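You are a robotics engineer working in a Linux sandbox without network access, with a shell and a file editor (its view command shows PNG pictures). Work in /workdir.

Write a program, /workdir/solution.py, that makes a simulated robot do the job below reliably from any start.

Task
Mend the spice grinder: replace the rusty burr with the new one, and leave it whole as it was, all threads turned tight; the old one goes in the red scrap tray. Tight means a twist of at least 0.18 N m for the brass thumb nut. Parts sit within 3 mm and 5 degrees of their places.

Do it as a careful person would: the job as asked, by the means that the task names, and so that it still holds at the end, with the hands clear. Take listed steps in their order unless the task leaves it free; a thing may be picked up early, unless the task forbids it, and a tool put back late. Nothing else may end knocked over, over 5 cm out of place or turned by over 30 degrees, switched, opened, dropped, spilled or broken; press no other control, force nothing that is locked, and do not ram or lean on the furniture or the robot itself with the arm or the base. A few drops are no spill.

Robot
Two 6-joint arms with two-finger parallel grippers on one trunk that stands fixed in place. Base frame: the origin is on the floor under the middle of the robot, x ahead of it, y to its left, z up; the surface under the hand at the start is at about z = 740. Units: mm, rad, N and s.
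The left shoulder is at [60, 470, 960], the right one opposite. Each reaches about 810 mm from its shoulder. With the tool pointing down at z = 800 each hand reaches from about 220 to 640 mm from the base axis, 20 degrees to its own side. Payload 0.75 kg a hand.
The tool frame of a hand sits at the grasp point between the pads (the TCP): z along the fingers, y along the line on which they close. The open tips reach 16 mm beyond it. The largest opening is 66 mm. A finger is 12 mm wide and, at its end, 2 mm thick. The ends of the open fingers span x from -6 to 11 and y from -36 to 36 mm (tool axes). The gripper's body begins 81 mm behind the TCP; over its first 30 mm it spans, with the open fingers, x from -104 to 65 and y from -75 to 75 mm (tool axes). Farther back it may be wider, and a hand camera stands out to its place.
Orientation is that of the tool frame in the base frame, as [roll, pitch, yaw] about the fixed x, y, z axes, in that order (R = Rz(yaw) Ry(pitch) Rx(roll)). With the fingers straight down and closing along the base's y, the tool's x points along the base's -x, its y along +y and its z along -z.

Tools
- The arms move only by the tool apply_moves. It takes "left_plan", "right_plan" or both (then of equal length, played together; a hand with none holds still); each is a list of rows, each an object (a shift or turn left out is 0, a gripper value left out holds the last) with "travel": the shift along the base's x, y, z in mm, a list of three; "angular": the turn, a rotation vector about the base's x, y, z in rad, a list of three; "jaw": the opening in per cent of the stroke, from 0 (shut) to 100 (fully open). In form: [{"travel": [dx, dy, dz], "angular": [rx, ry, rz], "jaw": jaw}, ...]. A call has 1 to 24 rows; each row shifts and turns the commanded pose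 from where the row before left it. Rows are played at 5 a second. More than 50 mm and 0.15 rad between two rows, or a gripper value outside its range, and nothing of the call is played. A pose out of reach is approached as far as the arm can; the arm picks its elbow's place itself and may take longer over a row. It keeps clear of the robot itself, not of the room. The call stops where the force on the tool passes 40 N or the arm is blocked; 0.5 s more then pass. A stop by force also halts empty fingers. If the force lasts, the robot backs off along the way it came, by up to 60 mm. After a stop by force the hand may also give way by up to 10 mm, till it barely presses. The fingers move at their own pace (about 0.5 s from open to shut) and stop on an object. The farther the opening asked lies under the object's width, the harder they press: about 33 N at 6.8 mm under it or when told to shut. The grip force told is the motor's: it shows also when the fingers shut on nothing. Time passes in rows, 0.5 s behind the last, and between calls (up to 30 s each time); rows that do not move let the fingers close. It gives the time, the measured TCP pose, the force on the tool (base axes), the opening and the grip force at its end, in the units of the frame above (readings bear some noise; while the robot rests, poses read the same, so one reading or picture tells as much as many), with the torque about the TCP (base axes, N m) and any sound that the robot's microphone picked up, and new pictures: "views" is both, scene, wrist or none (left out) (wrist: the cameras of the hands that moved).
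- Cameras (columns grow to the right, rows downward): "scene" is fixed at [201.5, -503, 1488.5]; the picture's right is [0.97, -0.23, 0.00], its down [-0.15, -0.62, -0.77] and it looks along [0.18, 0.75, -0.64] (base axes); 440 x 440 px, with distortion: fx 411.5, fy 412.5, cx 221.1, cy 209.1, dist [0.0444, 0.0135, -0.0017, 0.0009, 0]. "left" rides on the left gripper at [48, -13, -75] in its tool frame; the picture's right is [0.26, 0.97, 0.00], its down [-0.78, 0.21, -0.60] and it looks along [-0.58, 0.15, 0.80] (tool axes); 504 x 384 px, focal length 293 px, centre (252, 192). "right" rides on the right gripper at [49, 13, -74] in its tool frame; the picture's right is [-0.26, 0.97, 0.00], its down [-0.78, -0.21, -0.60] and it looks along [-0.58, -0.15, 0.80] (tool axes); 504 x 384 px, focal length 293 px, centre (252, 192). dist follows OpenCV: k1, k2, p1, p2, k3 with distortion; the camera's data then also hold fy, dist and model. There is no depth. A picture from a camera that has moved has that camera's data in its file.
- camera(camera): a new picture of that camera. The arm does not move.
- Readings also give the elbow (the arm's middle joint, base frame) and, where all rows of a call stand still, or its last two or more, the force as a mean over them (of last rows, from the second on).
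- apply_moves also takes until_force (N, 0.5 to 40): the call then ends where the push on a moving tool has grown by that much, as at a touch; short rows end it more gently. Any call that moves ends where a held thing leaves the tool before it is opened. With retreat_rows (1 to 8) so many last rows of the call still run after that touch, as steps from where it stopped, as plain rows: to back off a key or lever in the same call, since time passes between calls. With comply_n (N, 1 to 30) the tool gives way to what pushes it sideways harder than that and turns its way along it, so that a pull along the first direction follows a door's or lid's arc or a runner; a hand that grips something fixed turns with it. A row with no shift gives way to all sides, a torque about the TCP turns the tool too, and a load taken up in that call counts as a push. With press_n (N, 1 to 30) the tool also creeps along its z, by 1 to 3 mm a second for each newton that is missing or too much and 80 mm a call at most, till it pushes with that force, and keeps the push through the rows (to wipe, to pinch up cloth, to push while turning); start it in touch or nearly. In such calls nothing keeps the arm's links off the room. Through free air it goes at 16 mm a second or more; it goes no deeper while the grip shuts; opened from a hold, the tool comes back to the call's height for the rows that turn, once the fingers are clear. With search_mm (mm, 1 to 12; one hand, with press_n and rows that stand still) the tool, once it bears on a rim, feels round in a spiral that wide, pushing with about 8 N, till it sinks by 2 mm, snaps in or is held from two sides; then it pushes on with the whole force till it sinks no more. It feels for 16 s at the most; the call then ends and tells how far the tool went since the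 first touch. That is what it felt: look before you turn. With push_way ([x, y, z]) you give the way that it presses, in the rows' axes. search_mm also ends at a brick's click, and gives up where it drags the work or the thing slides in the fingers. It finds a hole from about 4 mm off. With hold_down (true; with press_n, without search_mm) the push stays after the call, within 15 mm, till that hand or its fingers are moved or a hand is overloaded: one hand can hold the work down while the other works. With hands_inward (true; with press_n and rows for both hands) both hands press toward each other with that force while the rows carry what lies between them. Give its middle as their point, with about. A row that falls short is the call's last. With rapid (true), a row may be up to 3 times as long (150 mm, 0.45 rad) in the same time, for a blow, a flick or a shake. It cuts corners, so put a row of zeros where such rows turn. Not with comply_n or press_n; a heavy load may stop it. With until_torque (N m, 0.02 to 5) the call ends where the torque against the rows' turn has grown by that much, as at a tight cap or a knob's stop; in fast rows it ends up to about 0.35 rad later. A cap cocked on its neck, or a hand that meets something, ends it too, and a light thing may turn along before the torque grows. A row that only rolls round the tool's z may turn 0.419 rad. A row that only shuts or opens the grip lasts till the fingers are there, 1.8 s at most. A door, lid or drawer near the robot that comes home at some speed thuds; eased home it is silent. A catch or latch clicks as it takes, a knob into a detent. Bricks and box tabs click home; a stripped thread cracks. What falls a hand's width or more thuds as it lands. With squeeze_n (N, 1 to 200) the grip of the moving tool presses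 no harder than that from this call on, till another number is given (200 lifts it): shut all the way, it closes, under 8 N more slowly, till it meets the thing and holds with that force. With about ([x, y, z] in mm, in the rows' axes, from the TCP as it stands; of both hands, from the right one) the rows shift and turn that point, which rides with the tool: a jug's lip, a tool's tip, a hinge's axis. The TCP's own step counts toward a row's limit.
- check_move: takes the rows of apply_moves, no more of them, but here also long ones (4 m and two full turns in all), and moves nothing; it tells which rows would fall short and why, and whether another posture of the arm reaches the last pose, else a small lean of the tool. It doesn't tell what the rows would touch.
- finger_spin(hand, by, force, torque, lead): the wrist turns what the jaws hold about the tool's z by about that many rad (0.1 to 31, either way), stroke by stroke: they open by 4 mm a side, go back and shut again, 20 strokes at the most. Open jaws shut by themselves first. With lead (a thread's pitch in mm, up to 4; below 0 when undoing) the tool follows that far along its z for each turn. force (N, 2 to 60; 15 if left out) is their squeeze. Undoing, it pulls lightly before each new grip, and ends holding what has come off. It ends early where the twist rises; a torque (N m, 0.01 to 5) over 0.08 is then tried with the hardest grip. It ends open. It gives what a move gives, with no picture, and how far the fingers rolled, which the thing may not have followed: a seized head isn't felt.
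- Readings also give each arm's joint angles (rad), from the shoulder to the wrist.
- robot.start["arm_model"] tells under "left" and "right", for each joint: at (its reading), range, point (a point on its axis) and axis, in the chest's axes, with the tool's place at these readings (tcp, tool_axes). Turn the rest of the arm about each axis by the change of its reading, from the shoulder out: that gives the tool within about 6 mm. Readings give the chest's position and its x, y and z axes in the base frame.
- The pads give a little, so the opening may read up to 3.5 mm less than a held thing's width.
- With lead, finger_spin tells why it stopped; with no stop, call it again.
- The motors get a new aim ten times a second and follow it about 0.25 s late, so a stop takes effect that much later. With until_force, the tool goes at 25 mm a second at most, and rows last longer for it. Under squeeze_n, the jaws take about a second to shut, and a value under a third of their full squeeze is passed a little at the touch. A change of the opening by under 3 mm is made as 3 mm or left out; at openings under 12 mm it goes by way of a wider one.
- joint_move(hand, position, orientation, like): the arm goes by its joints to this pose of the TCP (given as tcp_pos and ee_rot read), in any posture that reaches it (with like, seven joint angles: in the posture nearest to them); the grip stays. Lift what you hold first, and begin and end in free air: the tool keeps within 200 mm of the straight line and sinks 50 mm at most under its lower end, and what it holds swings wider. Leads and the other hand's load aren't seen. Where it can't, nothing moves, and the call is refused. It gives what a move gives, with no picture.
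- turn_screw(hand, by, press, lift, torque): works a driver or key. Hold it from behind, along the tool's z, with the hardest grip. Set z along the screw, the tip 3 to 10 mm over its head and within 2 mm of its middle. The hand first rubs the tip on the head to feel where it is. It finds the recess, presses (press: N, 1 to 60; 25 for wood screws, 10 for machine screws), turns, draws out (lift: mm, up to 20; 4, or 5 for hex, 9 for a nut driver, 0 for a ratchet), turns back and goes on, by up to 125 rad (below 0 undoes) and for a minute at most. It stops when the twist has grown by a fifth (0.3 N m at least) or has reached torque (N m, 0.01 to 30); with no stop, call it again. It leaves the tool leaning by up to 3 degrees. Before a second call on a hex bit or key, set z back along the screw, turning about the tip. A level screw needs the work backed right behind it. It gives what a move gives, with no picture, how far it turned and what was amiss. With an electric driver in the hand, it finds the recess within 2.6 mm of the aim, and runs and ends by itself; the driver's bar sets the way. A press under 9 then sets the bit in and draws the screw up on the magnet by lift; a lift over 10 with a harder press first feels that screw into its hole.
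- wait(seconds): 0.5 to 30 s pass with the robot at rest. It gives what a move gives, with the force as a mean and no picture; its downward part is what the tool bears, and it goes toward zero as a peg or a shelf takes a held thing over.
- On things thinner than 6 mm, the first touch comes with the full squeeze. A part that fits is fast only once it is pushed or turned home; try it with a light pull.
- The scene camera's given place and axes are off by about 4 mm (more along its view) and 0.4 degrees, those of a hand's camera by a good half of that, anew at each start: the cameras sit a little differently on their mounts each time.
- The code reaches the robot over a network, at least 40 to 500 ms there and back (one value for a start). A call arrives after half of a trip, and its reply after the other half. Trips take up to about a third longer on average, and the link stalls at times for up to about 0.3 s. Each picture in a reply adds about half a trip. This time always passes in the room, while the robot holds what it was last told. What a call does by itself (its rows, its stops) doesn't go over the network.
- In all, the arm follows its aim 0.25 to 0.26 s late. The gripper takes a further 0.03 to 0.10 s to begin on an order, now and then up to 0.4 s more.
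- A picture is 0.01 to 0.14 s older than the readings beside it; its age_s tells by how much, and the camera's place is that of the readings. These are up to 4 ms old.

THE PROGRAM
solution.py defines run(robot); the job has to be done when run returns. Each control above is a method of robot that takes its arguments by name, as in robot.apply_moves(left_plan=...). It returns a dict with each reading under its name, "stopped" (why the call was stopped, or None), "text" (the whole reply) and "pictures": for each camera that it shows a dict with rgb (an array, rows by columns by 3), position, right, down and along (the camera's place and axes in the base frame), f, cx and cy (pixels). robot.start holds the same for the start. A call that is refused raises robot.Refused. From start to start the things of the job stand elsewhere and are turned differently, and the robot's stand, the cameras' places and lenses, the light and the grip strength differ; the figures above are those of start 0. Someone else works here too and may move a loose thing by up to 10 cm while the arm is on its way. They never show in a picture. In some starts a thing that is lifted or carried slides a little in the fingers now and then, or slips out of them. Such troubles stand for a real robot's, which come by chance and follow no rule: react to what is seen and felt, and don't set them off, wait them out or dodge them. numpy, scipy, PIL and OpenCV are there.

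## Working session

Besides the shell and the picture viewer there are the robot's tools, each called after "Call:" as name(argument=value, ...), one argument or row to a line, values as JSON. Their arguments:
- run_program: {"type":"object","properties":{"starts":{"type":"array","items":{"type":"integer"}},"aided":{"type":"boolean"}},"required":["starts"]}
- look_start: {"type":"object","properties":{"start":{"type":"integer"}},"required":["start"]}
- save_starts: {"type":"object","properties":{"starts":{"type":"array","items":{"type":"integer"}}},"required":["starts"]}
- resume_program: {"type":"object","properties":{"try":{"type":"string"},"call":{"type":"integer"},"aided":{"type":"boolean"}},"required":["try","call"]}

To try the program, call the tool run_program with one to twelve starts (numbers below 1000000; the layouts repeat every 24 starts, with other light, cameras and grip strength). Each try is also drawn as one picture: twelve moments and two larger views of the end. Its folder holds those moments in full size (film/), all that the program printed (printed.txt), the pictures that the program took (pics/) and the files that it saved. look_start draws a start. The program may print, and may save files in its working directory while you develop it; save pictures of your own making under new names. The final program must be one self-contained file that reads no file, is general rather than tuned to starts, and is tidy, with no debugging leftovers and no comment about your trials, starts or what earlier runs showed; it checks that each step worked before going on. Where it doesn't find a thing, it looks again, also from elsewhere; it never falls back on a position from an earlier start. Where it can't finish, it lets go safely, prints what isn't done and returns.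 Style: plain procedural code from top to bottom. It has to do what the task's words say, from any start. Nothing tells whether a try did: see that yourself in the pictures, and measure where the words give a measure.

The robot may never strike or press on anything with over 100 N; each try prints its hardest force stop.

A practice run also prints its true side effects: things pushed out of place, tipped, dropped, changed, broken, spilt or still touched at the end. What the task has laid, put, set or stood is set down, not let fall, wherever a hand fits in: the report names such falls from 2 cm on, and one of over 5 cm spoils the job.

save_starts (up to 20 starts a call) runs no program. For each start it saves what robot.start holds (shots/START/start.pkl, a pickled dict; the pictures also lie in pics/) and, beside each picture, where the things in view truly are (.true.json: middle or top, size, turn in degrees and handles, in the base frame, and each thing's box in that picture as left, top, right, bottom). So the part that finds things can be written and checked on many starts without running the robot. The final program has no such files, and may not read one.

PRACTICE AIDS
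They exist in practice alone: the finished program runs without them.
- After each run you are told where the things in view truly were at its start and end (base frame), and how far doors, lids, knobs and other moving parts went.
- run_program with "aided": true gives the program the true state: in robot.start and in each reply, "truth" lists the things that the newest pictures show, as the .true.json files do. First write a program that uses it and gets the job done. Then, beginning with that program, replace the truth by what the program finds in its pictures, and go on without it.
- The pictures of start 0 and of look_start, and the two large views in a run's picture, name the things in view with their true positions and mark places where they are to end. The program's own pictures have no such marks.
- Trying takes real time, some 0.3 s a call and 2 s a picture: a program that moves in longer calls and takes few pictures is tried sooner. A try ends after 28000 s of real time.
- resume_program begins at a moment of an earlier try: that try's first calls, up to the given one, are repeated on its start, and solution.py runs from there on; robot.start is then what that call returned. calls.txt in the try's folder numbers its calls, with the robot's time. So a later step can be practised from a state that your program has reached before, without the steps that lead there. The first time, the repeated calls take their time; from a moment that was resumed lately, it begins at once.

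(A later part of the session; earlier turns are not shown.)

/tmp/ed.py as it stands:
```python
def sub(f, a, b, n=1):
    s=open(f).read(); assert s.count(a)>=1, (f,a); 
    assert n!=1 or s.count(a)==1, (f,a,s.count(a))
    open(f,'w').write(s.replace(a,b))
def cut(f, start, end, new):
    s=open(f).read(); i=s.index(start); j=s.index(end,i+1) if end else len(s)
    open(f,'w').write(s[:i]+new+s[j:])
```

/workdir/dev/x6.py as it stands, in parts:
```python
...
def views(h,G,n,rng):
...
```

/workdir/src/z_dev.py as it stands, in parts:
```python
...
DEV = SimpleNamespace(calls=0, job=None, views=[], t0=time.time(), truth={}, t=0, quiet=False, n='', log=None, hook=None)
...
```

```bash
cd /workdir; for s in 40 45; do echo == $s; tail -8 runs/026_start$s/log.txt | cut -c1-200; cat runs/026_start$s/printed.txt; ls -la --time-style=full-iso runs/026_start$s | head -8; done; ls -la --time-style=full-iso runs/026_start41; cat runs/026_start41/printed.txt; cat src/z_dev.py
```

```text
== 40
 433  710.5 l nudge/settle [510.  161.  968.8] q5 -0.26 w 27.0 F [ 2.2 -2.  -0.8] M [-1  3  3] sl [  6 -50   7   1 -16  -2] rel [ -0.7   0.4 210.9] [ -0.2   0.1 150.1]
 434  714.0 l nudge/settle [510.9 159.4 970.3] q5 -0.26 w 27.0 F [ 4.1 -2.6  0.3] M [6 0 1] sl [  6 -48   8   1  -7  -4] rel [  0.6   2.  212.4] [  0.6  -0.2 150.1]
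 435  722.8 l nudge/settle [507.4 160.6 970. ] q5 -0.26 w 27.0 F [ 0.6  0.4 -2.5] M [-1 -3  4] sl [  5 -33 -17   1   4  -4] rel [  0.5  -1.8 212.1] [  0.2  -0.2 149.9]
 436  732.4 l nudge/settle [507.1 159.6 974.3] q5 -0.26 w 27.0 F [-1.3  1.5 -0.7] M [-3  6  5] sl [  0 -19 -22  -1   5  -3] rel [  1.6  -1.7 216.4] [  0.5  -0.3 149.8]
 437  763.6 l nudge/settle [507.5 159.5 976.7] q5 -0.27 w 27.0 F [-3.8  2.3 -1.8] M [-5 -3  1] sl [ -3 -12 -15  -5  -3  -1] rel [  1.6  -1.3 218.8] [  0.5  -0.3 149.7]
 438  768.0 l steady_look/slide_on [507.8 159.7 976.5] q5 -0.27 w 27.0 F [-4.1  1.7 -1.6] M [-5 -3  1] sl [ -2 -15  -9  -5  -7   0] rel [  1.3  -1.1 218.6] [  0.4  -0.3 149.7]
       T brass thumb nut [ 0.5 -1.2 -0.1] tool [-1.2 -0.4  0.1] yaw -119.2 tilt 0 vs 0.5
       fit 439 ['grinder'] share 0.35 moved [-0.6  0.3  0.3] [-0.   0.1  0.3]
total 4576
drwxr-xr-x  4 agent agent   4096 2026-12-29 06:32:00.494339107 +0000 .
drwxr-xr-x 98 agent agent   4096 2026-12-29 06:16:10.734299048 +0000 ..
drwxr-xr-x  2 agent agent  24576 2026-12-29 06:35:16.510347375 +0000 .link
-rw-r--r--  1 agent agent  67214 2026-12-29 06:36:02.746349325 +0000 log.txt
drwxr-xr-x  2 agent agent   4096 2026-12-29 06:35:16.310347366 +0000 pics
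-rw-r--r--  1 agent agent      0 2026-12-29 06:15:38.760883333 +0000 printed.txt
-rw-r--r--  1 agent agent  80658 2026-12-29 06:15:38.480737173 +0000 solution.py
== 45
 401  667.6 l nudge/settle [467.5 194.  965. ] q5 -0.07 w 27.1 F [-0.1 -0.4  0.1] M [ 1  3 -4] sl [ -2  -7 -11   3   4   2] rel [ -0.7   1.4 205.9] [  0.2   0.2 149.8]
 402  676.5 l nudge/settle [466.1 194.9 962.3] q5 -0.07 w 27.1 F [-0.5  0.1 -0.8] M [ 2  4 -6] sl [ -5 -10  -9   4   1   3] rel [  0.3  -0.1 203.2] [ -0.4  -0.2 149.8]
   STOP 403 stopped in row 6 (left hand): the force on the tool changed by as much as was asked; the commanded pose now lies on the row's line, as far along as the tool got
 403  708.5 l lower/slide_on [466.8 194.8 950.4] q5 -0.07 w 27.1 F [-0.7 -1.5 -2. ] M [-6 -8 -1] sl [ -6 -10  -8   5   1   3] rel [ -0.2   0.3 191.3] [ -0.1  -0.4 150.1]
 404  712.9 l set_jaw/let_go [464.4 196.3 950.5] q5 -0.07 w 46.1 F [-1.7  1.2  0.4] M [ 2 -4 -6] sl [ -6 -11  -8   6 -14   2] 
 405  719.5 l check_seat/mount [466.5 196.2 991. ] q5 -0.07 w 46.1 F [ 0.7 -1.  -1.7] M [ 0 -1  0] sl [ -4 -30  -8   6 -13   1] 
 406  720.4 l steady_look/check_seat [466.2 196.1 991.6] q5 -0.07 w 46.1 F [ 1.5 -0.4 -0.4] M [ 3  0 -2] sl [ -4 -28 -10   6 -11   1] 
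       fit 407 ['grinder'] share 0.56 moved [-0.7 -0.2  0.3] [-0.1 -0.   0. ]
total 4568
drwxr-xr-x  4 agent agent   4096 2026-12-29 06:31:44.254338422 +0000 .
drwxr-xr-x 98 agent agent   4096 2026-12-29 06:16:10.734299048 +0000 ..
drwxr-xr-x  2 agent agent  20480 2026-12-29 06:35:10.018347101 +0000 .link
-rw-r--r--  1 agent agent  64249 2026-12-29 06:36:02.902349332 +0000 log.txt
drwxr-xr-x  2 agent agent   4096 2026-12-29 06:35:10.014347101 +0000 pics
-rw-r--r--  1 agent agent      0 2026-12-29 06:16:11.042299061 +0000 printed.txt
-rw-r--r--  1 agent agent  80658 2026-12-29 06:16:10.740644797 +0000 solution.py
total 5736
drwxr-xr-x  4 agent agent    4096 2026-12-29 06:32:08.870339461 +0000 .
drwxr-xr-x 98 agent agent    4096 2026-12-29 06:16:10.734299048 +0000 ..
-rw-r--r--  1 agent agent    9919 1970-01-01 00:00:00.000000000 +0000 calls.txt
drwxr-xr-x  2 agent agent    4096 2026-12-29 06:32:08.562339448 +0000 film
-rw-r--r--  1 agent agent 1201049 1970-01-01 00:00:00.000000000 +0000 film.png
-rw-r--r--  1 agent agent   64704 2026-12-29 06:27:09.602326838 +0000 log.txt
drwxr-xr-x  2 agent agent    4096 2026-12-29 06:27:02.673981345 +0000 pics
-rw-r--r--  1 agent agent       0 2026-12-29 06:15:37.311357696 +0000 printed.txt
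-rw-r--r--  1 agent agent   80658 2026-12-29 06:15:37.015311145 +0000 solution.py
-rw-r--r--  1 agent agent  558262 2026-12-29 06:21:18.097008255 +0000 state_177.pkl
-rw-r--r--  1 agent agent  558262 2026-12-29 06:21:49.349694279 +0000 state_199.pkl
-rw-r--r--  1 agent agent  558262 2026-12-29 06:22:33.638246076 +0000 state_224.pkl
-rw-r--r--  1 agent agent  558265 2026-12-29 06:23:05.373620395 +0000 state_248.pkl
-rw-r--r--  1 agent agent  558424 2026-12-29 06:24:24.625734171 +0000 state_311.pkl
-rw-r--r--  1 agent agent  558424 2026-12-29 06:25:15.114322009 +0000 state_345.pkl
-rw-r--r--  1 agent agent  558424 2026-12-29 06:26:12.190324416 +0000 state_387.pkl
-rw-r--r--  1 agent agent  558103 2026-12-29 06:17:53.770303394 +0000 state_67.pkl
# ================= dev harness
import pickle, time, traceback, os, builtins
np.set_printoptions(precision=1, suppress=True, linewidth=200)
DEV = SimpleNamespace(calls=0, job=None, views=[], t0=time.time(), truth={}, t=0, quiet=False, n='', log=None, hook=None)
def log(*a):
    if DEV.log is None: DEV.log = open('log.txt', 'w')
    builtins.print(*a, file=DEV.log, flush=True)
def print(*a):
    if 'slipped' in a[0]: return log('PRINT', *a)
    log('PRINT', *a); builtins.print(*a)
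class Rec:
    def __init__(s, r): s.r = r; s.start = r.start; s.Refused = r.Refused
    def __getattr__(s, n):
        def f(**k):
            dropped = DEV.hook(n, k) if DEV.hook else False
            r = getattr(s.r, n)(**k)
            if dropped: r = dict(r); r['stopped'] = 'the held thing left the tool (practice drop)'
            DEV.calls += 1; DEV.last = r; DEV.kw = k; DEV.t = r.get('t', DEV.t); DEV.n = n
            for t in r.get('truth', []): DEV.truth[t['name']] = t
            if r.get('stopped'): log('   STOP', DEV.calls, r['stopped'])
            for l in r['text'].split('\n'):
                if not any(l.startswith(p) for p in ('left_', 'right_', 't:', 'chest', 'truth', 'left joints allow', 'right joints allow')) and n != 'camera' and l.strip() and l != r.get('stopped'): log('   TEXT', DEV.calls, l[:300])
            return r
        return f
_take = take_readings
def take_readings(arm, reply):
    _take(arm, reply)
    if DEV.job is not None and 'joint_move' in DEV.n: note(arm)
_play = play
def play(arm, aims, *a, **k):
    _play(arm, aims, *a, **k); note(arm)
def note(arm):
    if DEV.job is not None and not DEV.quiet:
        import sys
        T = tool(arm); s = ''
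        f = sys._getframe(1); names = []
        while f and len(names) < 3:
            if f.f_code.co_name not in ('play', 'move', 'f', 'take_readings'): names.append(f.f_code.co_name)
            f = f.f_back
        if arm.held and DEV.job.base.pose is not None:
            P = inv(DEV.job.base.pose) @ arm.held.pose
            if norm(P[:2, 3]) < 30: s = f'rel {P[:3, 3]} {np.degrees([-P[1, 2], P[0, 2], yaw_of(P)])}'
        log(f'{DEV.calls:4d} {DEV.t:6.1f} {arm.name[0]} {"/".join(names[:2])} {T[:3, 3]} q5 {arm.angles[5]:.2f} w {arm.width} F {arm.force} M {(arm.moment*100).round().astype(int)} sl {(lag_of(arm)*1000).round().astype(int) if hasattr(arm, "aim") else 0}', s)
_view_of = view_of
def view_of(arm, picture):
    v = _view_of(arm, picture); v.call = DEV.calls
    j = DEV.job
    DEV.views.append(dict(view=v, call=DEV.calls, fits=[], truth=dict(DEV.truth), things={t.name: (None if t.pose is None else t.pose.copy(), t.place) for t in j.things}, offsets=arm.offsets.copy(), mount=arm.mount.copy(), eye=v.eye.copy()))
    if arm.held:
        for n, t in DEV.truth.items():
            if 'centre' in t and arm.held.name.split()[-1] in n and (arm.held.name in n or 'burr' not in n):
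                h = arm.held; c = carry(h.pose, (h.low + h.high) / 2)
                b = DEV.truth.get('spice grinder base'); off = np.r_[np.array(b['centre'][:2]) - j.base.pose[:2, 3], 0]
                DEV.err = np.array(t['centre']) - c - off; DEV.views[-1]['err'] = DEV.err; DEV.views[-1]['grip'] = arm.grip.copy(); DEV.views[-1]['held'] = h.name
                log('       T', n, DEV.err, 'tool', DEV.err @ tool(arm)[:3, :3], f"yaw {(t['yaw'] - np.degrees(yaw_of(h.pose)) + 180) % 360 - 180:.1f} tilt {t['tilt']} vs {np.degrees(tilt_of(h.pose)):.1f}")
    return v
_fit = fit
def fit(view, scene, others, pivot, spread, *a, **k):
    m, share = _fit(view, scene, others, pivot, spread, *a, **k)
    name = [t.name for t in DEV.job.things if any(s is scene[0][0] for s in [t.solids] + [l.solids for l in t.lies])]
    d = inv(pivot) @ m @ pivot
    log(f'       fit {view.call} {name} share {share:.2f} moved {d[:3, 3]} {np.degrees(gap(np.eye(4), d)[3:])}')
    for v in DEV.views:
        if v['view'] is view: v['fits'].append(dict(scene=scene, others=others, motion=m, share=share, eye=view.eye.copy(), pivot=pivot, spread=spread, name=name))
    return m, share
def strip(job):
    rs = [a.robot for a in job.arms]
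    for a in job.arms: a.robot = None
    job.robot = None
    return rs
def snapshot(job, name):
    rs = strip(job); pickle.dump(job, open(f'state_{DEV.calls}.pkl', 'wb'))
    for a, r in zip(job.arms, rs): a.robot = job.robot = r
    log(f'== {name}: call {DEV.calls} t {DEV.t} real {time.time()-DEV.t0:.0f} cpu {time.process_time():.0f}')
    for t in job.things:
        if t.pose is not None: log('      S', t.name, t.place, t.pose[:3, 3], f'yaw {np.degrees(yaw_of(t.pose)):.1f} tilt {np.degrees(tilt_of(t.pose)):.1f}')
    for a in job.arms: log('      S', a.name, np.degrees(a.offsets), a.mount[:3], np.degrees(a.mount[3:]))
    truth('')
def truth(*names):
    for n, t in DEV.truth.items():
        if 'centre' in t and any(k in n for k in names): log('       TT', n, t['centre'], t['yaw'], t['tilt'], t['foot_top_z'])
def dump():
    if DEV.job is None: return
    strip(DEV.job)
    for v in DEV.views: v['view'].rgb = v['view'].rgb.astype(np.uint8); v['view'].hues = None
    pickle.dump(DEV.views, open('views.pkl', 'wb'))
def fresh(robot):
    job = make_things(); job.arms = [make_arm(robot, n) for n in ('left', 'right')]; DEV.job = job; job.robot = robot
    return job
def load(robot, path):
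    job = pickle.load(open(path, 'rb')); DEV.calls = int(path.split('_')[-1][:-4]); new = make_things()
    for a, b in zip(job.things, new.things):
        vars(a).update({k: v for k, v in vars(b).items() if k not in ('pose', 'place')})
    for k, v in vars(new).items():
        if k not in vars(job): setattr(job, k, v)
    for a in job.arms: a.robot = job.robot = robot
    job.base.lie.folds = 4
    for t in job.things:
        if t.lies and t.pose is not None: t.lie = min(t.lies, key=lambda l: norm(l.pose[2, :3] - t.pose[2, :3]))
    DEV.job = job
    return job
def dev_run(robot, body):
    try: body(Rec(robot))
    except Exception as e:
        log(traceback.format_exc()); builtins.print('EXC', DEV.calls, repr(e))
        if DEV.job is not None: snapshot(DEV.job, 'exception')
    dump()
```

View /workdir/runs/026_start41/film.png

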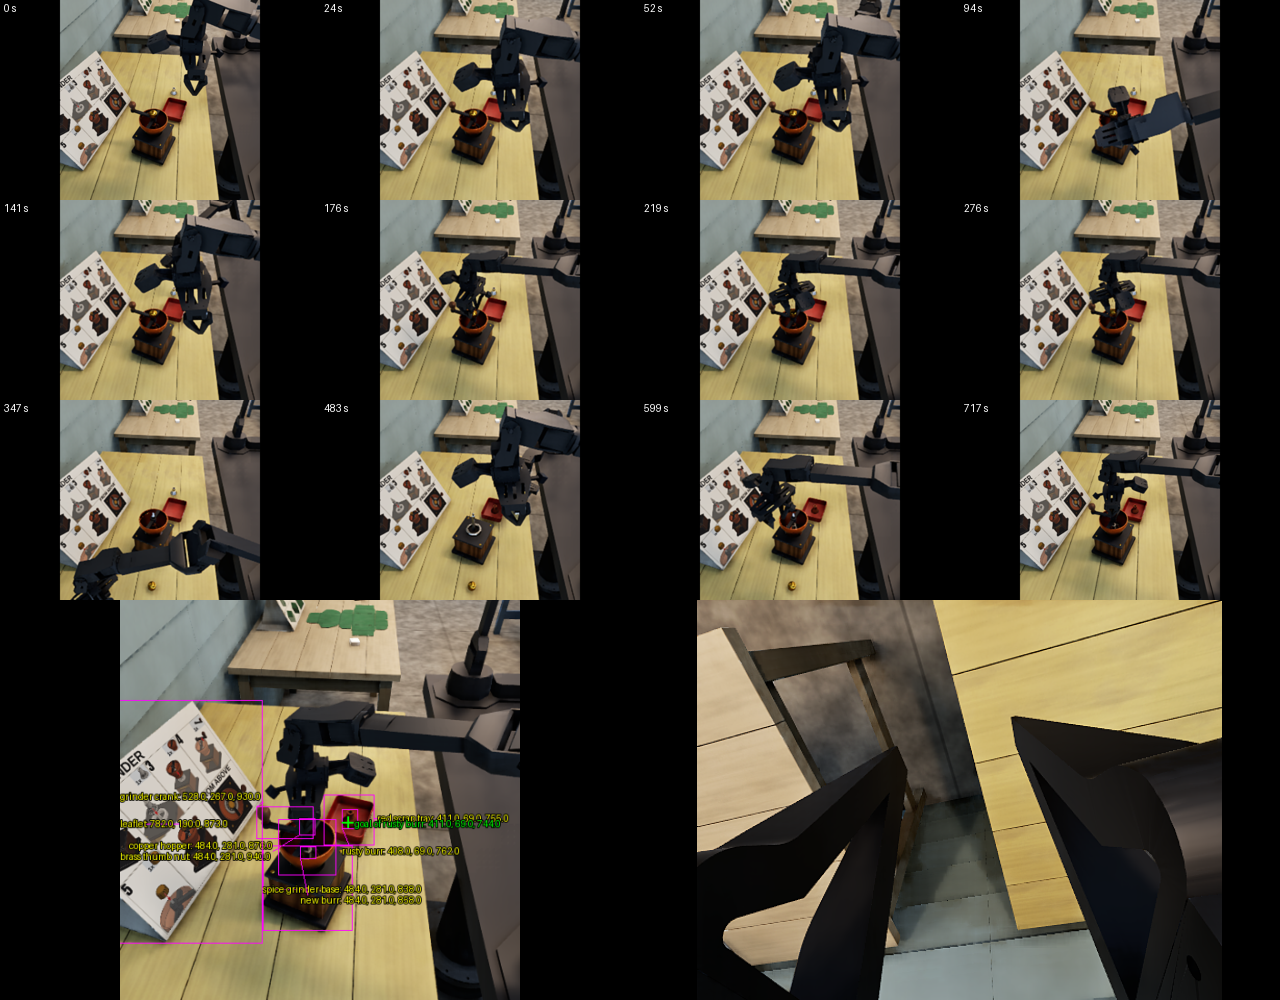

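```bash
cd /workdir/src; python3 - <<'E'
import sys; sys.path.insert(0,'/tmp')
from ed import *
sub('z_dev.py',"    DEV.views.append(dict(view=v, call","    lean = SimpleNamespace(**vars(v)); lean.rgb = v.rgb.astype(np.uint8); lean.hues = None\n    DEV.views.append(dict(view=lean, call")
sub('z_dev.py',"if v['view'] is view: v['fits']","if v['call'] == view.call and v['view'].arm is view.arm: v['view'].eye = view.eye; v['fits']")
E
cd ..; for s in 37 39; do echo == $s; grep -n "PRINT\|== " runs/026_start$s/log.txt | cut -c1-150; done
```

```text
== 37
62:== bearings: call 70 t 171.4 real 229 cpu 34
195:== done thumb nut: call 184 t 374.4 real 448 cpu 41
235:== done crank: call 204 t 408.7 real 477 cpu 42
277:== done hopper: call 227 t 453.8 real 517 cpu 44
344:== done rusty burr: call 276 t 547.6 real 595 cpu 47
438:== done new burr: call 344 t 662.0 real 949 cpu 70
509:== done hopper: call 387 t 853.2 real 1616 cpu 111
577:PRINT the crank does not sit right; trying again
638:== done crank: call 477 t 1019.9 real 1817 cpu 118
796:== done thumb nut: call 607 t 1251.1 real 2064 cpu 128
814:== before end: call 607 t 1251.1 real 2064 cpu 128
834:== end: call 609 t 1258.2 real 2068 cpu 129
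== 39
63:== bearings: call 74 t 200.4 real 238 cpu 32
189:== done thumb nut: call 182 t 412.6 real 460 cpu 39
231:== done crank: call 206 t 462.0 real 496 cpu 40
274:== done hopper: call 230 t 511.0 real 536 cpu 42
347:== done rusty burr: call 283 t 623.1 real 628 cpu 46
418:== done new burr: call 328 t 711.4 real 953 cpu 62
479:== done hopper: call 363 t 817.5 real 1154 cpu 75
541:PRINT the crank does not sit right; trying again
603:== done crank: call 446 t 1061.9 real 1795 cpu 117
748:== done thumb nut: call 559 t 1301.8 real 2062 cpu 130
766:== before end: call 559 t 1301.8 real 2062 cpu 130
786:== end: call 561 t 1309.5 real 2066 cpu 130
```

```bash
cd /workdir/src; cat a_geo.py b_parts.py c_arm.py
```

```text
"""Mend the spice grinder: take it apart, swap the burr and build it up again.

Things are found by matching solid models of them to the hand cameras' pictures. The grinder
also serves as the gauge that tells how far each arm's joints lie from their readings.
Poses are 4 x 4 matrices in the base frame; units are mm, rad and N.
"""
from itertools import product
from types import SimpleNamespace

import cv2
import numpy as np
from scipy.ndimage import gaussian_filter1d
from scipy.spatial import ConvexHull
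from scipy.spatial.transform import Rotation

TABLE = 740.0           # height of the table top
WRIST = 200.0           # the wrist's centre lies this far behind the TCP
REACH = 597.0           # and is kept within this distance of the shoulder
STROKE = 66.0           # widest opening of the fingers
PAD = (2.5, 0, 7.5)     # the point of the tool at which the pads best hold a part
STUD_TOP = 196.0        # heights on the grinder: the end of the threaded stud,
SHOULDER = 182.0        # the end of the square shaft below it,
NUT_FREE = 190.3        # and where the nut's thread lets go
PITCH = 1.0             # of that thread
TRAY_FLOOR = 4.0        # height of the scrap tray's floor
SWING = 5.2             # how far the wrist turns the nut in one stroke
TWIST = 0.32            # N m read on the nut when it is tight, the wrist's friction included
PITCHES = np.linspace(-0.63, 0.87, 11)                      # of the tool, over a lying part
JOINTS = [0, 1, 3, 4, 5, 6]                                 # the readings that are real joints
FRICTION = np.array([6, 11, 10.5, 8, 1.5, 5.5]) * 1e-3      # how far each joint trails its aim
GRID = np.stack(np.meshgrid(np.arange(100, 860, 5.0), np.arange(-800, 800, 5.0), [TABLE],
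                            indexing="ij"), -1)[:, :, 0]    # the spots of the table that are mapped


class Trouble(Exception):
    """A step did not work out, but may if it is tried again; the text says what is amiss."""


class DeadEnd(Exception):
    """A step cannot be done."""


# ---------------------------------------------------------------- poses and fitting

inv = np.linalg.inv
norm = np.linalg.norm


def frame(place=(0, 0, 0), turn=(0, 0, 0)):
    pose = np.eye(4)
    pose[:3, :3] = cv2.Rodrigues(np.array(turn, float))[0]
    pose[:3, 3] = place
    return pose


def upright(place, yaw):
    return frame(place, (0, 0, yaw))


TURNS = [upright((0, 0, 0), step * np.pi / 12) for step in range(24)]


def pointing_down(place, yaw, pitch=0.0):
    """A tool pose whose fingers point down, swung by pitch toward the bearing yaw."""
    return upright(place, yaw) @ frame(turn=(0, np.pi - pitch, 0))


def raised(pose, height):
    return frame((0, 0, height)) @ pose


def drawn_back(pose, length):
    return pose @ frame((0, 0, -length))


def turned_about(point, turn):
    return frame(point, turn) @ frame(-np.asarray(point))


def carry(pose, points):
    return np.asarray(points, float) @ pose[:3, :3].T + pose[:3, 3]


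def gap(start, goal):
    """The shift and the turn, in base axes, that lead from one pose to another."""
    turn = Rotation.from_matrix(goal[:3, :3] @ start[:3, :3].T).as_rotvec()
    return np.r_[goal[:3, 3] - start[:3, 3], turn]


def apart(one, other):
    return norm(one[:3, 3] - other[:3, 3])


def shifted(pose, step):
    """The pose that such a shift and turn lead to."""
    return frame(step[:3]) @ turned_about(pose[:3, 3], step[3:]) @ pose


def yaw_of(pose):
    return np.arctan2(pose[1, 0], pose[0, 0])


def tilt_of(pose):
    return np.arccos(np.clip(pose[2, 2], -1, 1))


def angle_about(axis, start, goal):
    return np.arctan2(axis @ np.cross(start, goal), start @ goal - (start @ axis) * (goal @ axis))


def refine(misses, values, spread, scale, weight):
    """Robust least squares; the values are expected within their spread of zero."""
    for _ in range(4):
        miss = misses(values)
        slope = np.array([misses(values + step) - miss for step in np.diag(spread * 1e-3)]) * 1e3
        weighted = slope * weight / (1 + (miss / scale) ** 2)
        values = values - spread * np.linalg.solve(weighted @ slope.T + np.eye(len(values)),
                                                   weighted @ miss + values / spread)
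    return values


# ---------------------------------------------------------------- solid models

PALETTE = {
    "table": (185, 165, 90), "iron": (35, 35, 40), "brass": (150, 110, 22),
    "copper": (120, 45, 15), "rim": (190, 135, 85), "bowl": (60, 14, 6), "knob": (100, 55, 35),
    "steel": (165, 168, 175), "mirror": (160, 148, 95), "rust": (105, 48, 28),
    "red": (140, 20, 20), "black": (10, 10, 12),
}
COLOURS = np.array(list(PALETTE.values()), np.float32)


def lathe(paint, profile, at=(0, 0)):
    """A surface turned about an upright axis, from (radius, height) pairs."""
    return SimpleNamespace(paint=list(PALETTE).index(paint), faces=None,
                           profile=np.array(profile, float), centre=np.array([*at, 0.0]))


def block(paint, corners):
    """A convex solid with eight corners, listed as by itertools.product."""
    corners = np.array(corners, float)
    faces = np.unique(ConvexHull(corners).equations.round(7), axis=0)
    return SimpleNamespace(paint=list(PALETTE).index(paint), faces=faces, corners=corners)


def box(paint, xs, ys, zs):
    return block(paint, list(product(xs, ys, zs)))


def pillar(paint, half, low, high):
    return box(paint, (-half, half), (-half, half), (low, high))


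def first_hit(solid, origin, rays):
    """How far along each ray the solid is met; infinite where it is missed."""
    if solid.faces is not None:
        along = rays @ solid.faces[:, :3].T
        depth = -(solid.faces[:, :3] @ origin + solid.faces[:, 3]) / along
        enter = np.where(along < 0, depth, -np.inf).max(1)
        leave = np.where(along >= 0, depth, np.inf).min(1)
        return np.where((0 < enter) & (enter < leave), enter, np.inf)
    (x, y, z), (dx, dy, dz) = origin - solid.centre, rays.T
    best = np.full(len(rays), np.inf)
    for (r0, z0), (r1, z1) in zip(solid.profile, solid.profile[1:]):
        if z0 == z1:
            depth = (z0 - z) / dz
            radius = np.hypot(x + depth * dx, y + depth * dy)
            hits = [(depth, (radius - r0) * (radius - r1) <= 0)]
        else:
            flare = (r1 - r0) / (z1 - z0)
            radius = r0 + flare * (z - z0)
            a = dx * dx + dy * dy - (flare * dz) ** 2
            b = x * dx + y * dy - radius * flare * dz
            root = np.sqrt(b * b - a * (x * x + y * y - radius * radius))
            hits = [(depth, (z + depth * dz - z0) * (z + depth * dz - z1) <= 0)
                    for depth in ((-b - root) / a, (-b + root) / a)]
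        for depth, inside in hits:
            best = np.where(inside & (0 < depth) & (depth < best), depth, best)
    return best


def cast(eye, scene, rays):
    """Depth and paint met by rays from a camera; the scene is a list of (solids, pose)."""
    depth, paint = np.full(len(rays), np.inf), np.zeros(len(rays), int)
    for solids, pose in scene:
        local = inv(pose) @ eye
        turned = rays @ local[:3, :3].T
        for solid in solids:
            with np.errstate(all="ignore"):
                hit = first_hit(solid, local[:3, 3], turned)
            paint[hit < depth] = solid.paint
            depth = np.minimum(depth, hit)
    return depth, paint


def outline(eye, scene):
    """Points on all edges and silhouettes of a scene, each with a neighbour along its line."""
    steps = (np.arange(32)[:, None] + 0.5) / 32
    angles = np.arange(96) * np.pi / 48
    pairs = []
    for solids, pose in scene:
        for solid in solids:
            if solid.faces is not None:
                lines = [solid.corners[[a, a + b]] for a in range(8) for b in (1, 2, 4)
                         if not a & b]
            else:
                lines = []
                x, y, z = carry(inv(pose), eye[:3, 3]) - solid.centre
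                for (r0, z0), (r1, z1) in zip(solid.profile, solid.profile[1:]):
                    if z0 != z1:
                        ratio = (r0 + (r1 - r0) / (z1 - z0) * (z - z0)) / max(np.hypot(x, y), 1e-6)
                        sides = np.arctan2(y, x) + np.arccos(np.clip(ratio, -1, 1)) * np.r_[-1, 1]
                        lines += list(np.stack([ring(r0, z0, sides), ring(r1, z1, sides)], 1)
                                      + solid.centre)
                pairs += [carry(pose, solid.centre + [ring(r, h, angles), ring(r, h, angles + 0.01)])
                          for r, h in solid.profile if r > 0]
            pairs += [carry(pose, [a + steps * (b - a), a + (steps + 0.01) * (b - a)])
                      for a, b in lines]
    return np.concatenate(pairs, 1)


def ring(radius, height, angles):
    return np.column_stack([radius * np.cos(angles), radius * np.sin(angles),
                            np.full(len(angles), height)])


# ---------------------------------------------------------------- the things of the job

def thing(name, solids, low, high, tint, folds, sure, **more):
    """A thing whose origin is the middle of its foot.

    Low and high bound it, it looks the same in so many folds of a turn, and it is where it was
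    expected if the share sure of its edges is found there in a picture.
    """
    hull = outline(frame((1, 1, 1e4)), [(solids, np.eye(4))])[0]
    item = SimpleNamespace(name=name, solids=solids, low=np.array(low, float), hull=hull,
                           high=np.array(high, float), tint=tint, folds=folds, sure=sure,
                           pose=None, place="table", lies=[], **more)
    item.lie = SimpleNamespace(pose=np.eye(4), folds=folds, solids=solids)
    return item


def resting(item, turn):
    """The turned pose in which a thing just touches level zero."""
    return raised(turn, -carry(turn, item.hull)[:, 2].min())


def add_lie(part, tilt, spin, handle, width, yaws=(0, 180), pad=PAD, solids=None):
    """A way in which a part can lie on the table: its grip's point, width and yaws, and its look."""
    pose = resting(part, frame(turn=(0, np.radians(tilt), 0)) @ upright((0, 0, 0), np.radians(spin)))
    part.lies.append(SimpleNamespace(pose=pose, folds=1 if tilt % 180 else part.folds, pad=pad,
                                     handle=handle, width=width, yaws=np.radians(yaws),
                                     solids=solids or part.solids))
    part.lie = part.lies[0]


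def make_burr(name, body, top, tint):
    """Bright steel mirrors the table on its steep faces, and the ceiling on those that look up."""
    def solids(side):
        return [lathe(top, [(0, 0), (19.2, 0)]), lathe(top, [(8.9, 36), (0, 36)]),
                lathe(side, [(19.2, 0), (19.2, 3), (11.5, 18), (8.9, 18), (8.9, 36)]),
                pillar("black", 4.35, -0.05, 36.05)]

    burr = thing(name, solids(body), (-19, -19, 0), (19, 19, 36), tint, 4, 0.65, seat=100, bore=0)
    add_lie(burr, 0, 0, (0, 0, 28), 18, range(0, 360, 15))
    add_lie(burr, 106, 0, (0, 0, 29), 18, solids=solids(top))
    add_lie(burr, 180, 0, (0, 0, 3), 35, range(0, 360, 30))
    return burr


def make_nut():
    """On the grinder the nut's knurled side mirrors the dark bowl."""
    def solids(side):
        return [lathe(side, [(13.4, 0), (13.4, 14)]),
                lathe("brass", [(13.4, 14), (11, 15.5), (9, 18.5), (5, 20.5), (0, 21)]),
                lathe("brass", [(13.4, 0), (3.3, 0)]), lathe("black", [(3.3, 0), (0, 0)])]

    nut = thing("thumb nut", solids("knob"), (-14, -14, 0), (14, 14, 21), "brass", 24, 0.65,
                seat=184, bore=0)
    add_lie(nut, 0, 0, (0, 0, 11.8), 26, range(0, 360, 30), (0, 0, 7.5), solids("brass"))
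    add_lie(nut, 90, 0, (0, 0, 8), 26, solids=solids("brass"))
    add_lie(nut, 180, 0, (0, 0, 7), 26, range(0, 360, 30), solids=solids("brass"))
    return nut


def make_things():
    """Each part has the heights of its seat on the shaft and of the mouth of its bore."""
    screws = [lathe("brass", [(3.1, 100), (3.1, 100.8), (0, 102)], at)
              for at in product((-50.3, 50.3), repeat=2)]
    base = thing("grinder", screws + [
        pillar("iron", 70, 0, 14), pillar("iron", 57, 14, 91), pillar("iron", 61.5, 91, 100),
        lathe("iron", [(29.5, 100), (29.5, 110)]),
        lathe("steel", [(29.5, 110), (28, 111.3), (22.8, 111.3), (22.8, 108)]),
        pillar("iron", 4, 100, SHOULDER - 0.5), pillar("steel", 4, SHOULDER - 0.5, SHOULDER),
        lathe("steel", [(3, SHOULDER), (3, STUD_TOP), (0, STUD_TOP)]),
    ], (-70, -70, 0), (70, 70, 100), "copper", 1, 0.4)
    hopper = thing("hopper", [
        lathe("copper", [(34, 0), (34, 12), (33, 12), (43.4, 32), (52.9, 51), (52.9, 67.3)]),
        lathe("rim", [(52.9, 67.3), (50.1, 67.3)]),
        lathe("bowl", [(50.1, 67.3), (50.1, 51), (40.6, 32), (30, 12), (30, 0)]),
        box("iron", (-6, 6), (-49, 49), (60, 67.5)),
        lathe("iron", [(11, 57), (11, 72), (0, 72)]),
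    ], (-53, -53, 0), (53, 53, 72), "copper", 2, 0.5, seat=100, bore=57)
    add_lie(hopper, 0, 0, (0, 0, 66), 20, (90, 270))
    crank = thing("crank", [
        lathe("iron", [(0, 0), (11, 0), (11, 12), (0, 12)]),
        box("iron", (0, 85), (-5.7, 5.7), (3.5, 9.5)),
        lathe("iron", [(0, 1.5), (8.8, 1.5), (8.8, 11.5), (0, 11.5)], (85, 0)),
        lathe("knob", [(6.3, 11.5), (9.7, 22), (13, 29), (13, 35), (12.2, 39), (8, 42), (0, 43)],
              (85, 0)),
    ], (-12, -13, 0), (98, 13, 42), "iron", 1, 0.6, seat=172, bore=0)
    add_lie(crank, 0, 0, (0, 0, 11.3), 22)
    for spin in (-90, 90):
        add_lie(crank, 82, spin, (85, 0, 32), 25)
    walls = [box("red", (x, x + 2), (-49, 49), (0, 30)) for x in (-64, 62)]
    walls += [box("red", (-64, 64), (y, y + 2), (0, 30)) for y in (-49, 47)]
    tray = thing("scrap tray", walls + [box("red", (-64, 64), (-49, 49), (0, TRAY_FLOOR))],
                 (-65, -50, 0), (65, 50, 30), "red", 2, 0.5)
    old = make_burr("rusty burr", "rust", "rust", "copper")
    new = make_burr("new burr", "mirror", "steel", "steel")
    nut = make_nut()
    for part in (old, hopper, crank, nut):
        part.place = "grinder"
    return SimpleNamespace(base=base, hopper=hopper, crank=crank, nut=nut, tray=tray,
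                           old=old, new=new, things=[base, old, new, hopper, crank, nut, tray],
                           main=None, blocked=[], room=np.full(GRID.shape[:2], 200.0))


def grinder(job):
    """The base and the parts that are on it."""
    return [job.base] + [part for part in job.things if part.place == "grinder"]


def scene_of(things):
    return [(item.solids if item.place in ("grinder", "hand") else item.lie.solids, item.pose)
            for item in things if item.pose is not None]


def moved(scene, motion):
    return [(solids, motion @ pose) for solids, pose in scene]


def finger_corners(width, side, sections):
    """Corners of a finger between cross-sections (z, x range, y range outside the pad)."""
    return [(x, side * (width / 2 + y), z) for z, xs, ys in sections for y in ys for x in xs]


FINGER_TIP = (16.4, (-1.5, 8.4), (0.1, 1.8))
FINGER = (FINGER_TIP, (-45, (-22.8, 21), (5.8, 27.9)))
FINGER_COVERS = ((FINGER_TIP, (-62, (-28.7, 24.5), (7, 35))),
                 ((-24, (0, 24), (0, 32)), (-40, (0, 30), (0, 36)), (-58, (-20, 30), (4, 36))))


# ---------------------------------------------------------------- the arms

def make_arm(robot, name):
    start, model = robot.start, robot.start["arm_model"][name]
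    chest, end = np.eye(4), np.eye(4)
    chest[:3, :3], chest[:3, 3] = np.transpose(start["chest axes"]), start["chest position"]
    end[:3, :3] = Rotation.from_matrix(np.transpose(model["tool_axes"])).as_matrix()
    end[:3, 3] = model["tcp"]
    axes = np.array(model["axis"])[JOINTS] @ chest[:3, :3].T
    arm = SimpleNamespace(
        robot=robot, name=name, side=1 if name == "left" else -1,
        at=np.array(model["at"])[JOINTS], limits=np.array(model["range"])[JOINTS],
        axes=axes / norm(axes, axis=1)[:, None], end=chest @ end,
        points=carry(chest, np.array(model["point"])[JOINTS]),
        offsets=np.zeros(6), mount=np.zeros(6), slack=np.zeros(6), held=None, grip=None)
    take_readings(arm, start)
    picture, camera = start["pictures"][name], np.eye(4)
    camera[:3, :3] = Rotation.from_matrix(
        np.column_stack([picture["right"], picture["down"], picture["along"]])).as_matrix()
    camera[:3, 3] = picture["position"]
    arm.camera, arm.aim = inv(arm.read) @ camera, arm.read
    reset_aim(arm)
    return arm


def reset_aim(arm):
    """Command the pose that is read, so that the commanded pose is known from here on."""
    try:
        reply = arm.robot.joint_move(
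            hand=arm.name, position=arm.read[:3, 3].tolist(), like=arm.posture,
            orientation=Rotation.from_matrix(arm.read[:3, :3]).as_euler("xyz").tolist())
    except arm.robot.Refused:
        return
    arm.aim, arm.slack = arm.read, np.zeros(6)
    take_readings(arm, reply)


def take_readings(arm, reply):
    key = arm.name + "_"
    turn = Rotation.from_euler("xyz", reply[key + "ee_rot"]).as_rotvec()
    arm.read = frame(reply[key + "tcp_pos"], turn)
    arm.posture = list(reply[key + "joint angles"])
    arm.angles = np.array(arm.posture)[JOINTS]
    arm.force, arm.moment = np.array(reply[key + "wrist_force"]), np.array(reply[key + "moment"])
    arm.width, arm.stopped = reply[key + "width"], reply.get("stopped")
    if arm.held:
        arm.held.pose = tool(arm) @ arm.grip


def forward(arm, angles, joints=6):
    """The tool's pose at these joint angles."""
    pose = np.eye(4)
    for j in range(joints):
        pose = pose @ turned_about(arm.points[j], arm.axes[j] * (angles[j] - arm.at[j]))
    return pose @ arm.end


def tool(arm, moment=None):
    """Where the tool truly is, or was in a picture: the readings with the joints' offsets."""
    moment = moment or arm
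    return forward(arm, moment.angles + arm.offsets) @ inv(forward(arm, moment.angles)) @ moment.read


def stretch(arm, pose):
    return norm(carry(pose, (0, 0, -WRIST)) - arm.points[1])


def solve(arm, pose):
    """Joint angles for a tool pose, with the elbow up and the wrist bent down."""
    shoulder, elbow = arm.points[1], arm.points[2]
    upper, fore = elbow - shoulder, carry(arm.end, (0, 0, -WRIST)) - elbow
    bend = (stretch(arm, pose) ** 2 - upper @ upper - fore @ fore) / (2 * norm(upper) * norm(fore))
    bent = angle_about(arm.axes[2], upper, fore)
    angles = arm.at.copy()
    angles[1] = 0.8                 # leaning forward, so that the arm turns to face the pose
    angles[2] += np.sign(bent) * np.arccos(np.clip(bend, -1, 1)) - bent
    for j, column in ((0, None), (1, None), (3, 2), (4, 2), (5, 0)):
        now = forward(arm, angles)
        axis = (forward(arm, angles, j) @ inv(arm.end))[:3, :3] @ arm.axes[j]
        start, goal = (carry(p, (0, 0, -WRIST)) - shoulder if column is None else p[:3, column]
                       for p in (now, pose))
        angles[j] += angle_about(axis, start, goal)
    return (angles + np.pi) % (2 * np.pi) - np.pi


def reachable(arm, pose):
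    if not 230 < stretch(arm, pose) <= REACH:
        return False
    angles = solve(arm, pose) - arm.offsets
    inside = (arm.limits[:, 0] + 0.12 < angles) & (angles < arm.limits[:, 1] - 0.12)
    return inside.all() and abs(angles[3]) < 1.5 and angles[4] > 0.3


def bearing(arm, point):
    return np.arctan2(point[1] - arm.points[1][1], point[0] - arm.points[1][0])


def within_reach(arm, pose):
    """The pose, leaned toward the shoulder about the held part's foot as far as reach demands."""
    pivot = (pose @ arm.grip if arm.held else pose)[:3, 3]
    way = bearing(arm, pivot)
    lean = turned_about(pivot, 0.005 * np.array([np.sin(way), -np.cos(way), 0]))
    for _ in range(120):
        if stretch(arm, pose) <= REACH + 2:
            break
        pose = lean @ pose
    return pose


def lag_of(arm):
    """How far gravity and friction keep each joint from its aim."""
    return solve(arm, arm.aim) - solve(arm, arm.read)


def play(arm, aims, jaw=None, **options):
    """Lead the commanded pose through the aims, a row each, and note where it is left."""
    for first in range(0, len(aims), 24):
        path, lag = [arm.aim] + aims[first:first + 24], lag_of(arm)
        rows = [{"travel": step[:3].round(4).tolist(), "angular": step[3:].round(6).tolist(),
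                 **({} if jaw is None else {"jaw": jaw})} for step in map(gap, path, path[1:])]
        reply = arm.robot.apply_moves(**{arm.name + "_plan": rows}, **options)
        take_readings(arm, reply)
        arm.aim, cut_short = path[-1], arm.stopped or "out of reach" in reply["text"]
        if cut_short:
            arm.aim, arm.slack = forward(arm, solve(arm, arm.read) + lag), np.zeros(6)
        if arm.held and (arm.width < arm.held.lie.width - 8
                         or "left the tool" in (arm.stopped or "")):
            part, arm.held, part.place = arm.held, None, "lost"
            raise Trouble(f"the {part.name} slipped out of the fingers")
        if cut_short:
            break


def set_jaw(arm, width):
    play(arm, [arm.aim] * 2, min(100.0, 100 * width / STROKE))


def ease(arm):
    """Take back the push with which the hand bears down."""
    for _ in range(4):
        if arm.force[2] < 2.5:
            break
        play(arm, between(arm.aim, raised(arm.aim, 1.2 * arm.force[2]), 2))


def course(arm, start, goal, step, least=2):
    """Joint angles along a straight line, the tool turning the way its joints allow."""
    first, last = solve(arm, start), solve(arm, goal)
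    turn = max(abs(last - first).max(), norm(gap(start, goal)[3:]))
    count = int(max(least, np.ceil(apart(start, goal) / step), np.ceil(turn / 0.1)))
    angles = []
    for share in np.arange(1, count + 1) / count:
        pose = forward(arm, first + share * (last - first))
        pose[:3, 3] = start[:3, 3] + share * (goal[:3, 3] - start[:3, 3])
        angles.append(solve(arm, within_reach(arm, pose)))
    return angles


def move(arm, *goals, step=40, **options):
    """Go through poses, aiming each joint ahead by part of what friction holds it back."""
    start, sag, aims = tool(arm), lag_of(arm) - arm.slack, [arm.aim]
    before = solve(arm, start)
    for number, goal in enumerate(goals, 1):
        goal = within_reach(arm, goal)
        for angles in course(arm, start, goal, step, 1 + (number == len(goals))):
            ahead = 0.7 * FRICTION * np.sign(angles - before)
            arm.slack = arm.slack + 0.4 * (abs(angles - before) > 1e-3) * (ahead - arm.slack)
            aims += between(aims[-1], forward(arm, angles - arm.offsets + sag + arm.slack))
            before = angles
        start = goal
    play(arm, aims[1:], **options)


def between(start, goal, least=1):
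    """Poses from one to another, no farther apart than a row may go."""
    step = gap(start, goal)
    count = max(least, int(max(norm(step[:3]) / 49, norm(step[3:]) / 0.145)) + 1)
    return [shifted(start, step * row / count) for row in range(1, count + 1)]


def nudge(arm, step, **options):
    """A small shift and turn, with part of the friction taken up in joints that reverse."""
    now, lag, slack = tool(arm), lag_of(arm), arm.slack
    wanted = solve(arm, shifted(now, step)) - solve(arm, now)
    turning = abs(wanted) > np.array([1, 1, 1, 2, 1, 3]) * 0.7e-3
    ahead = wanted + 0.3 * turning * (FRICTION * np.sign(wanted) - slack)
    play(arm, between(arm.aim, forward(arm, solve(arm, arm.aim) + ahead), 3), **options)
    arm.slack = np.clip(slack + lag_of(arm) - lag, -FRICTION, FRICTION)


def settle(arm, goal, tolerance=0.8, tries=5):
    """Bring the tool onto a pose, minding its height less than the rest and pressing on nothing."""
    goal = within_reach(arm, goal)
    for _ in range(tries):
        if arm.force[2] > 5:
            ease(arm)
            goal = raised(goal, max(0, tool(arm)[2, 3] + 1 - goal[2, 3]))
        error = gap(tool(arm), goal)
        if norm(error * (1, 1, 0.4, 50, 50, 25)) < tolerance:
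            break
        if norm(error[:3]) > 6 or norm(error[3:]) > 0.05:
            move(arm, goal, step=10)
        else:
            nudge(arm, 0.7 * error)
```

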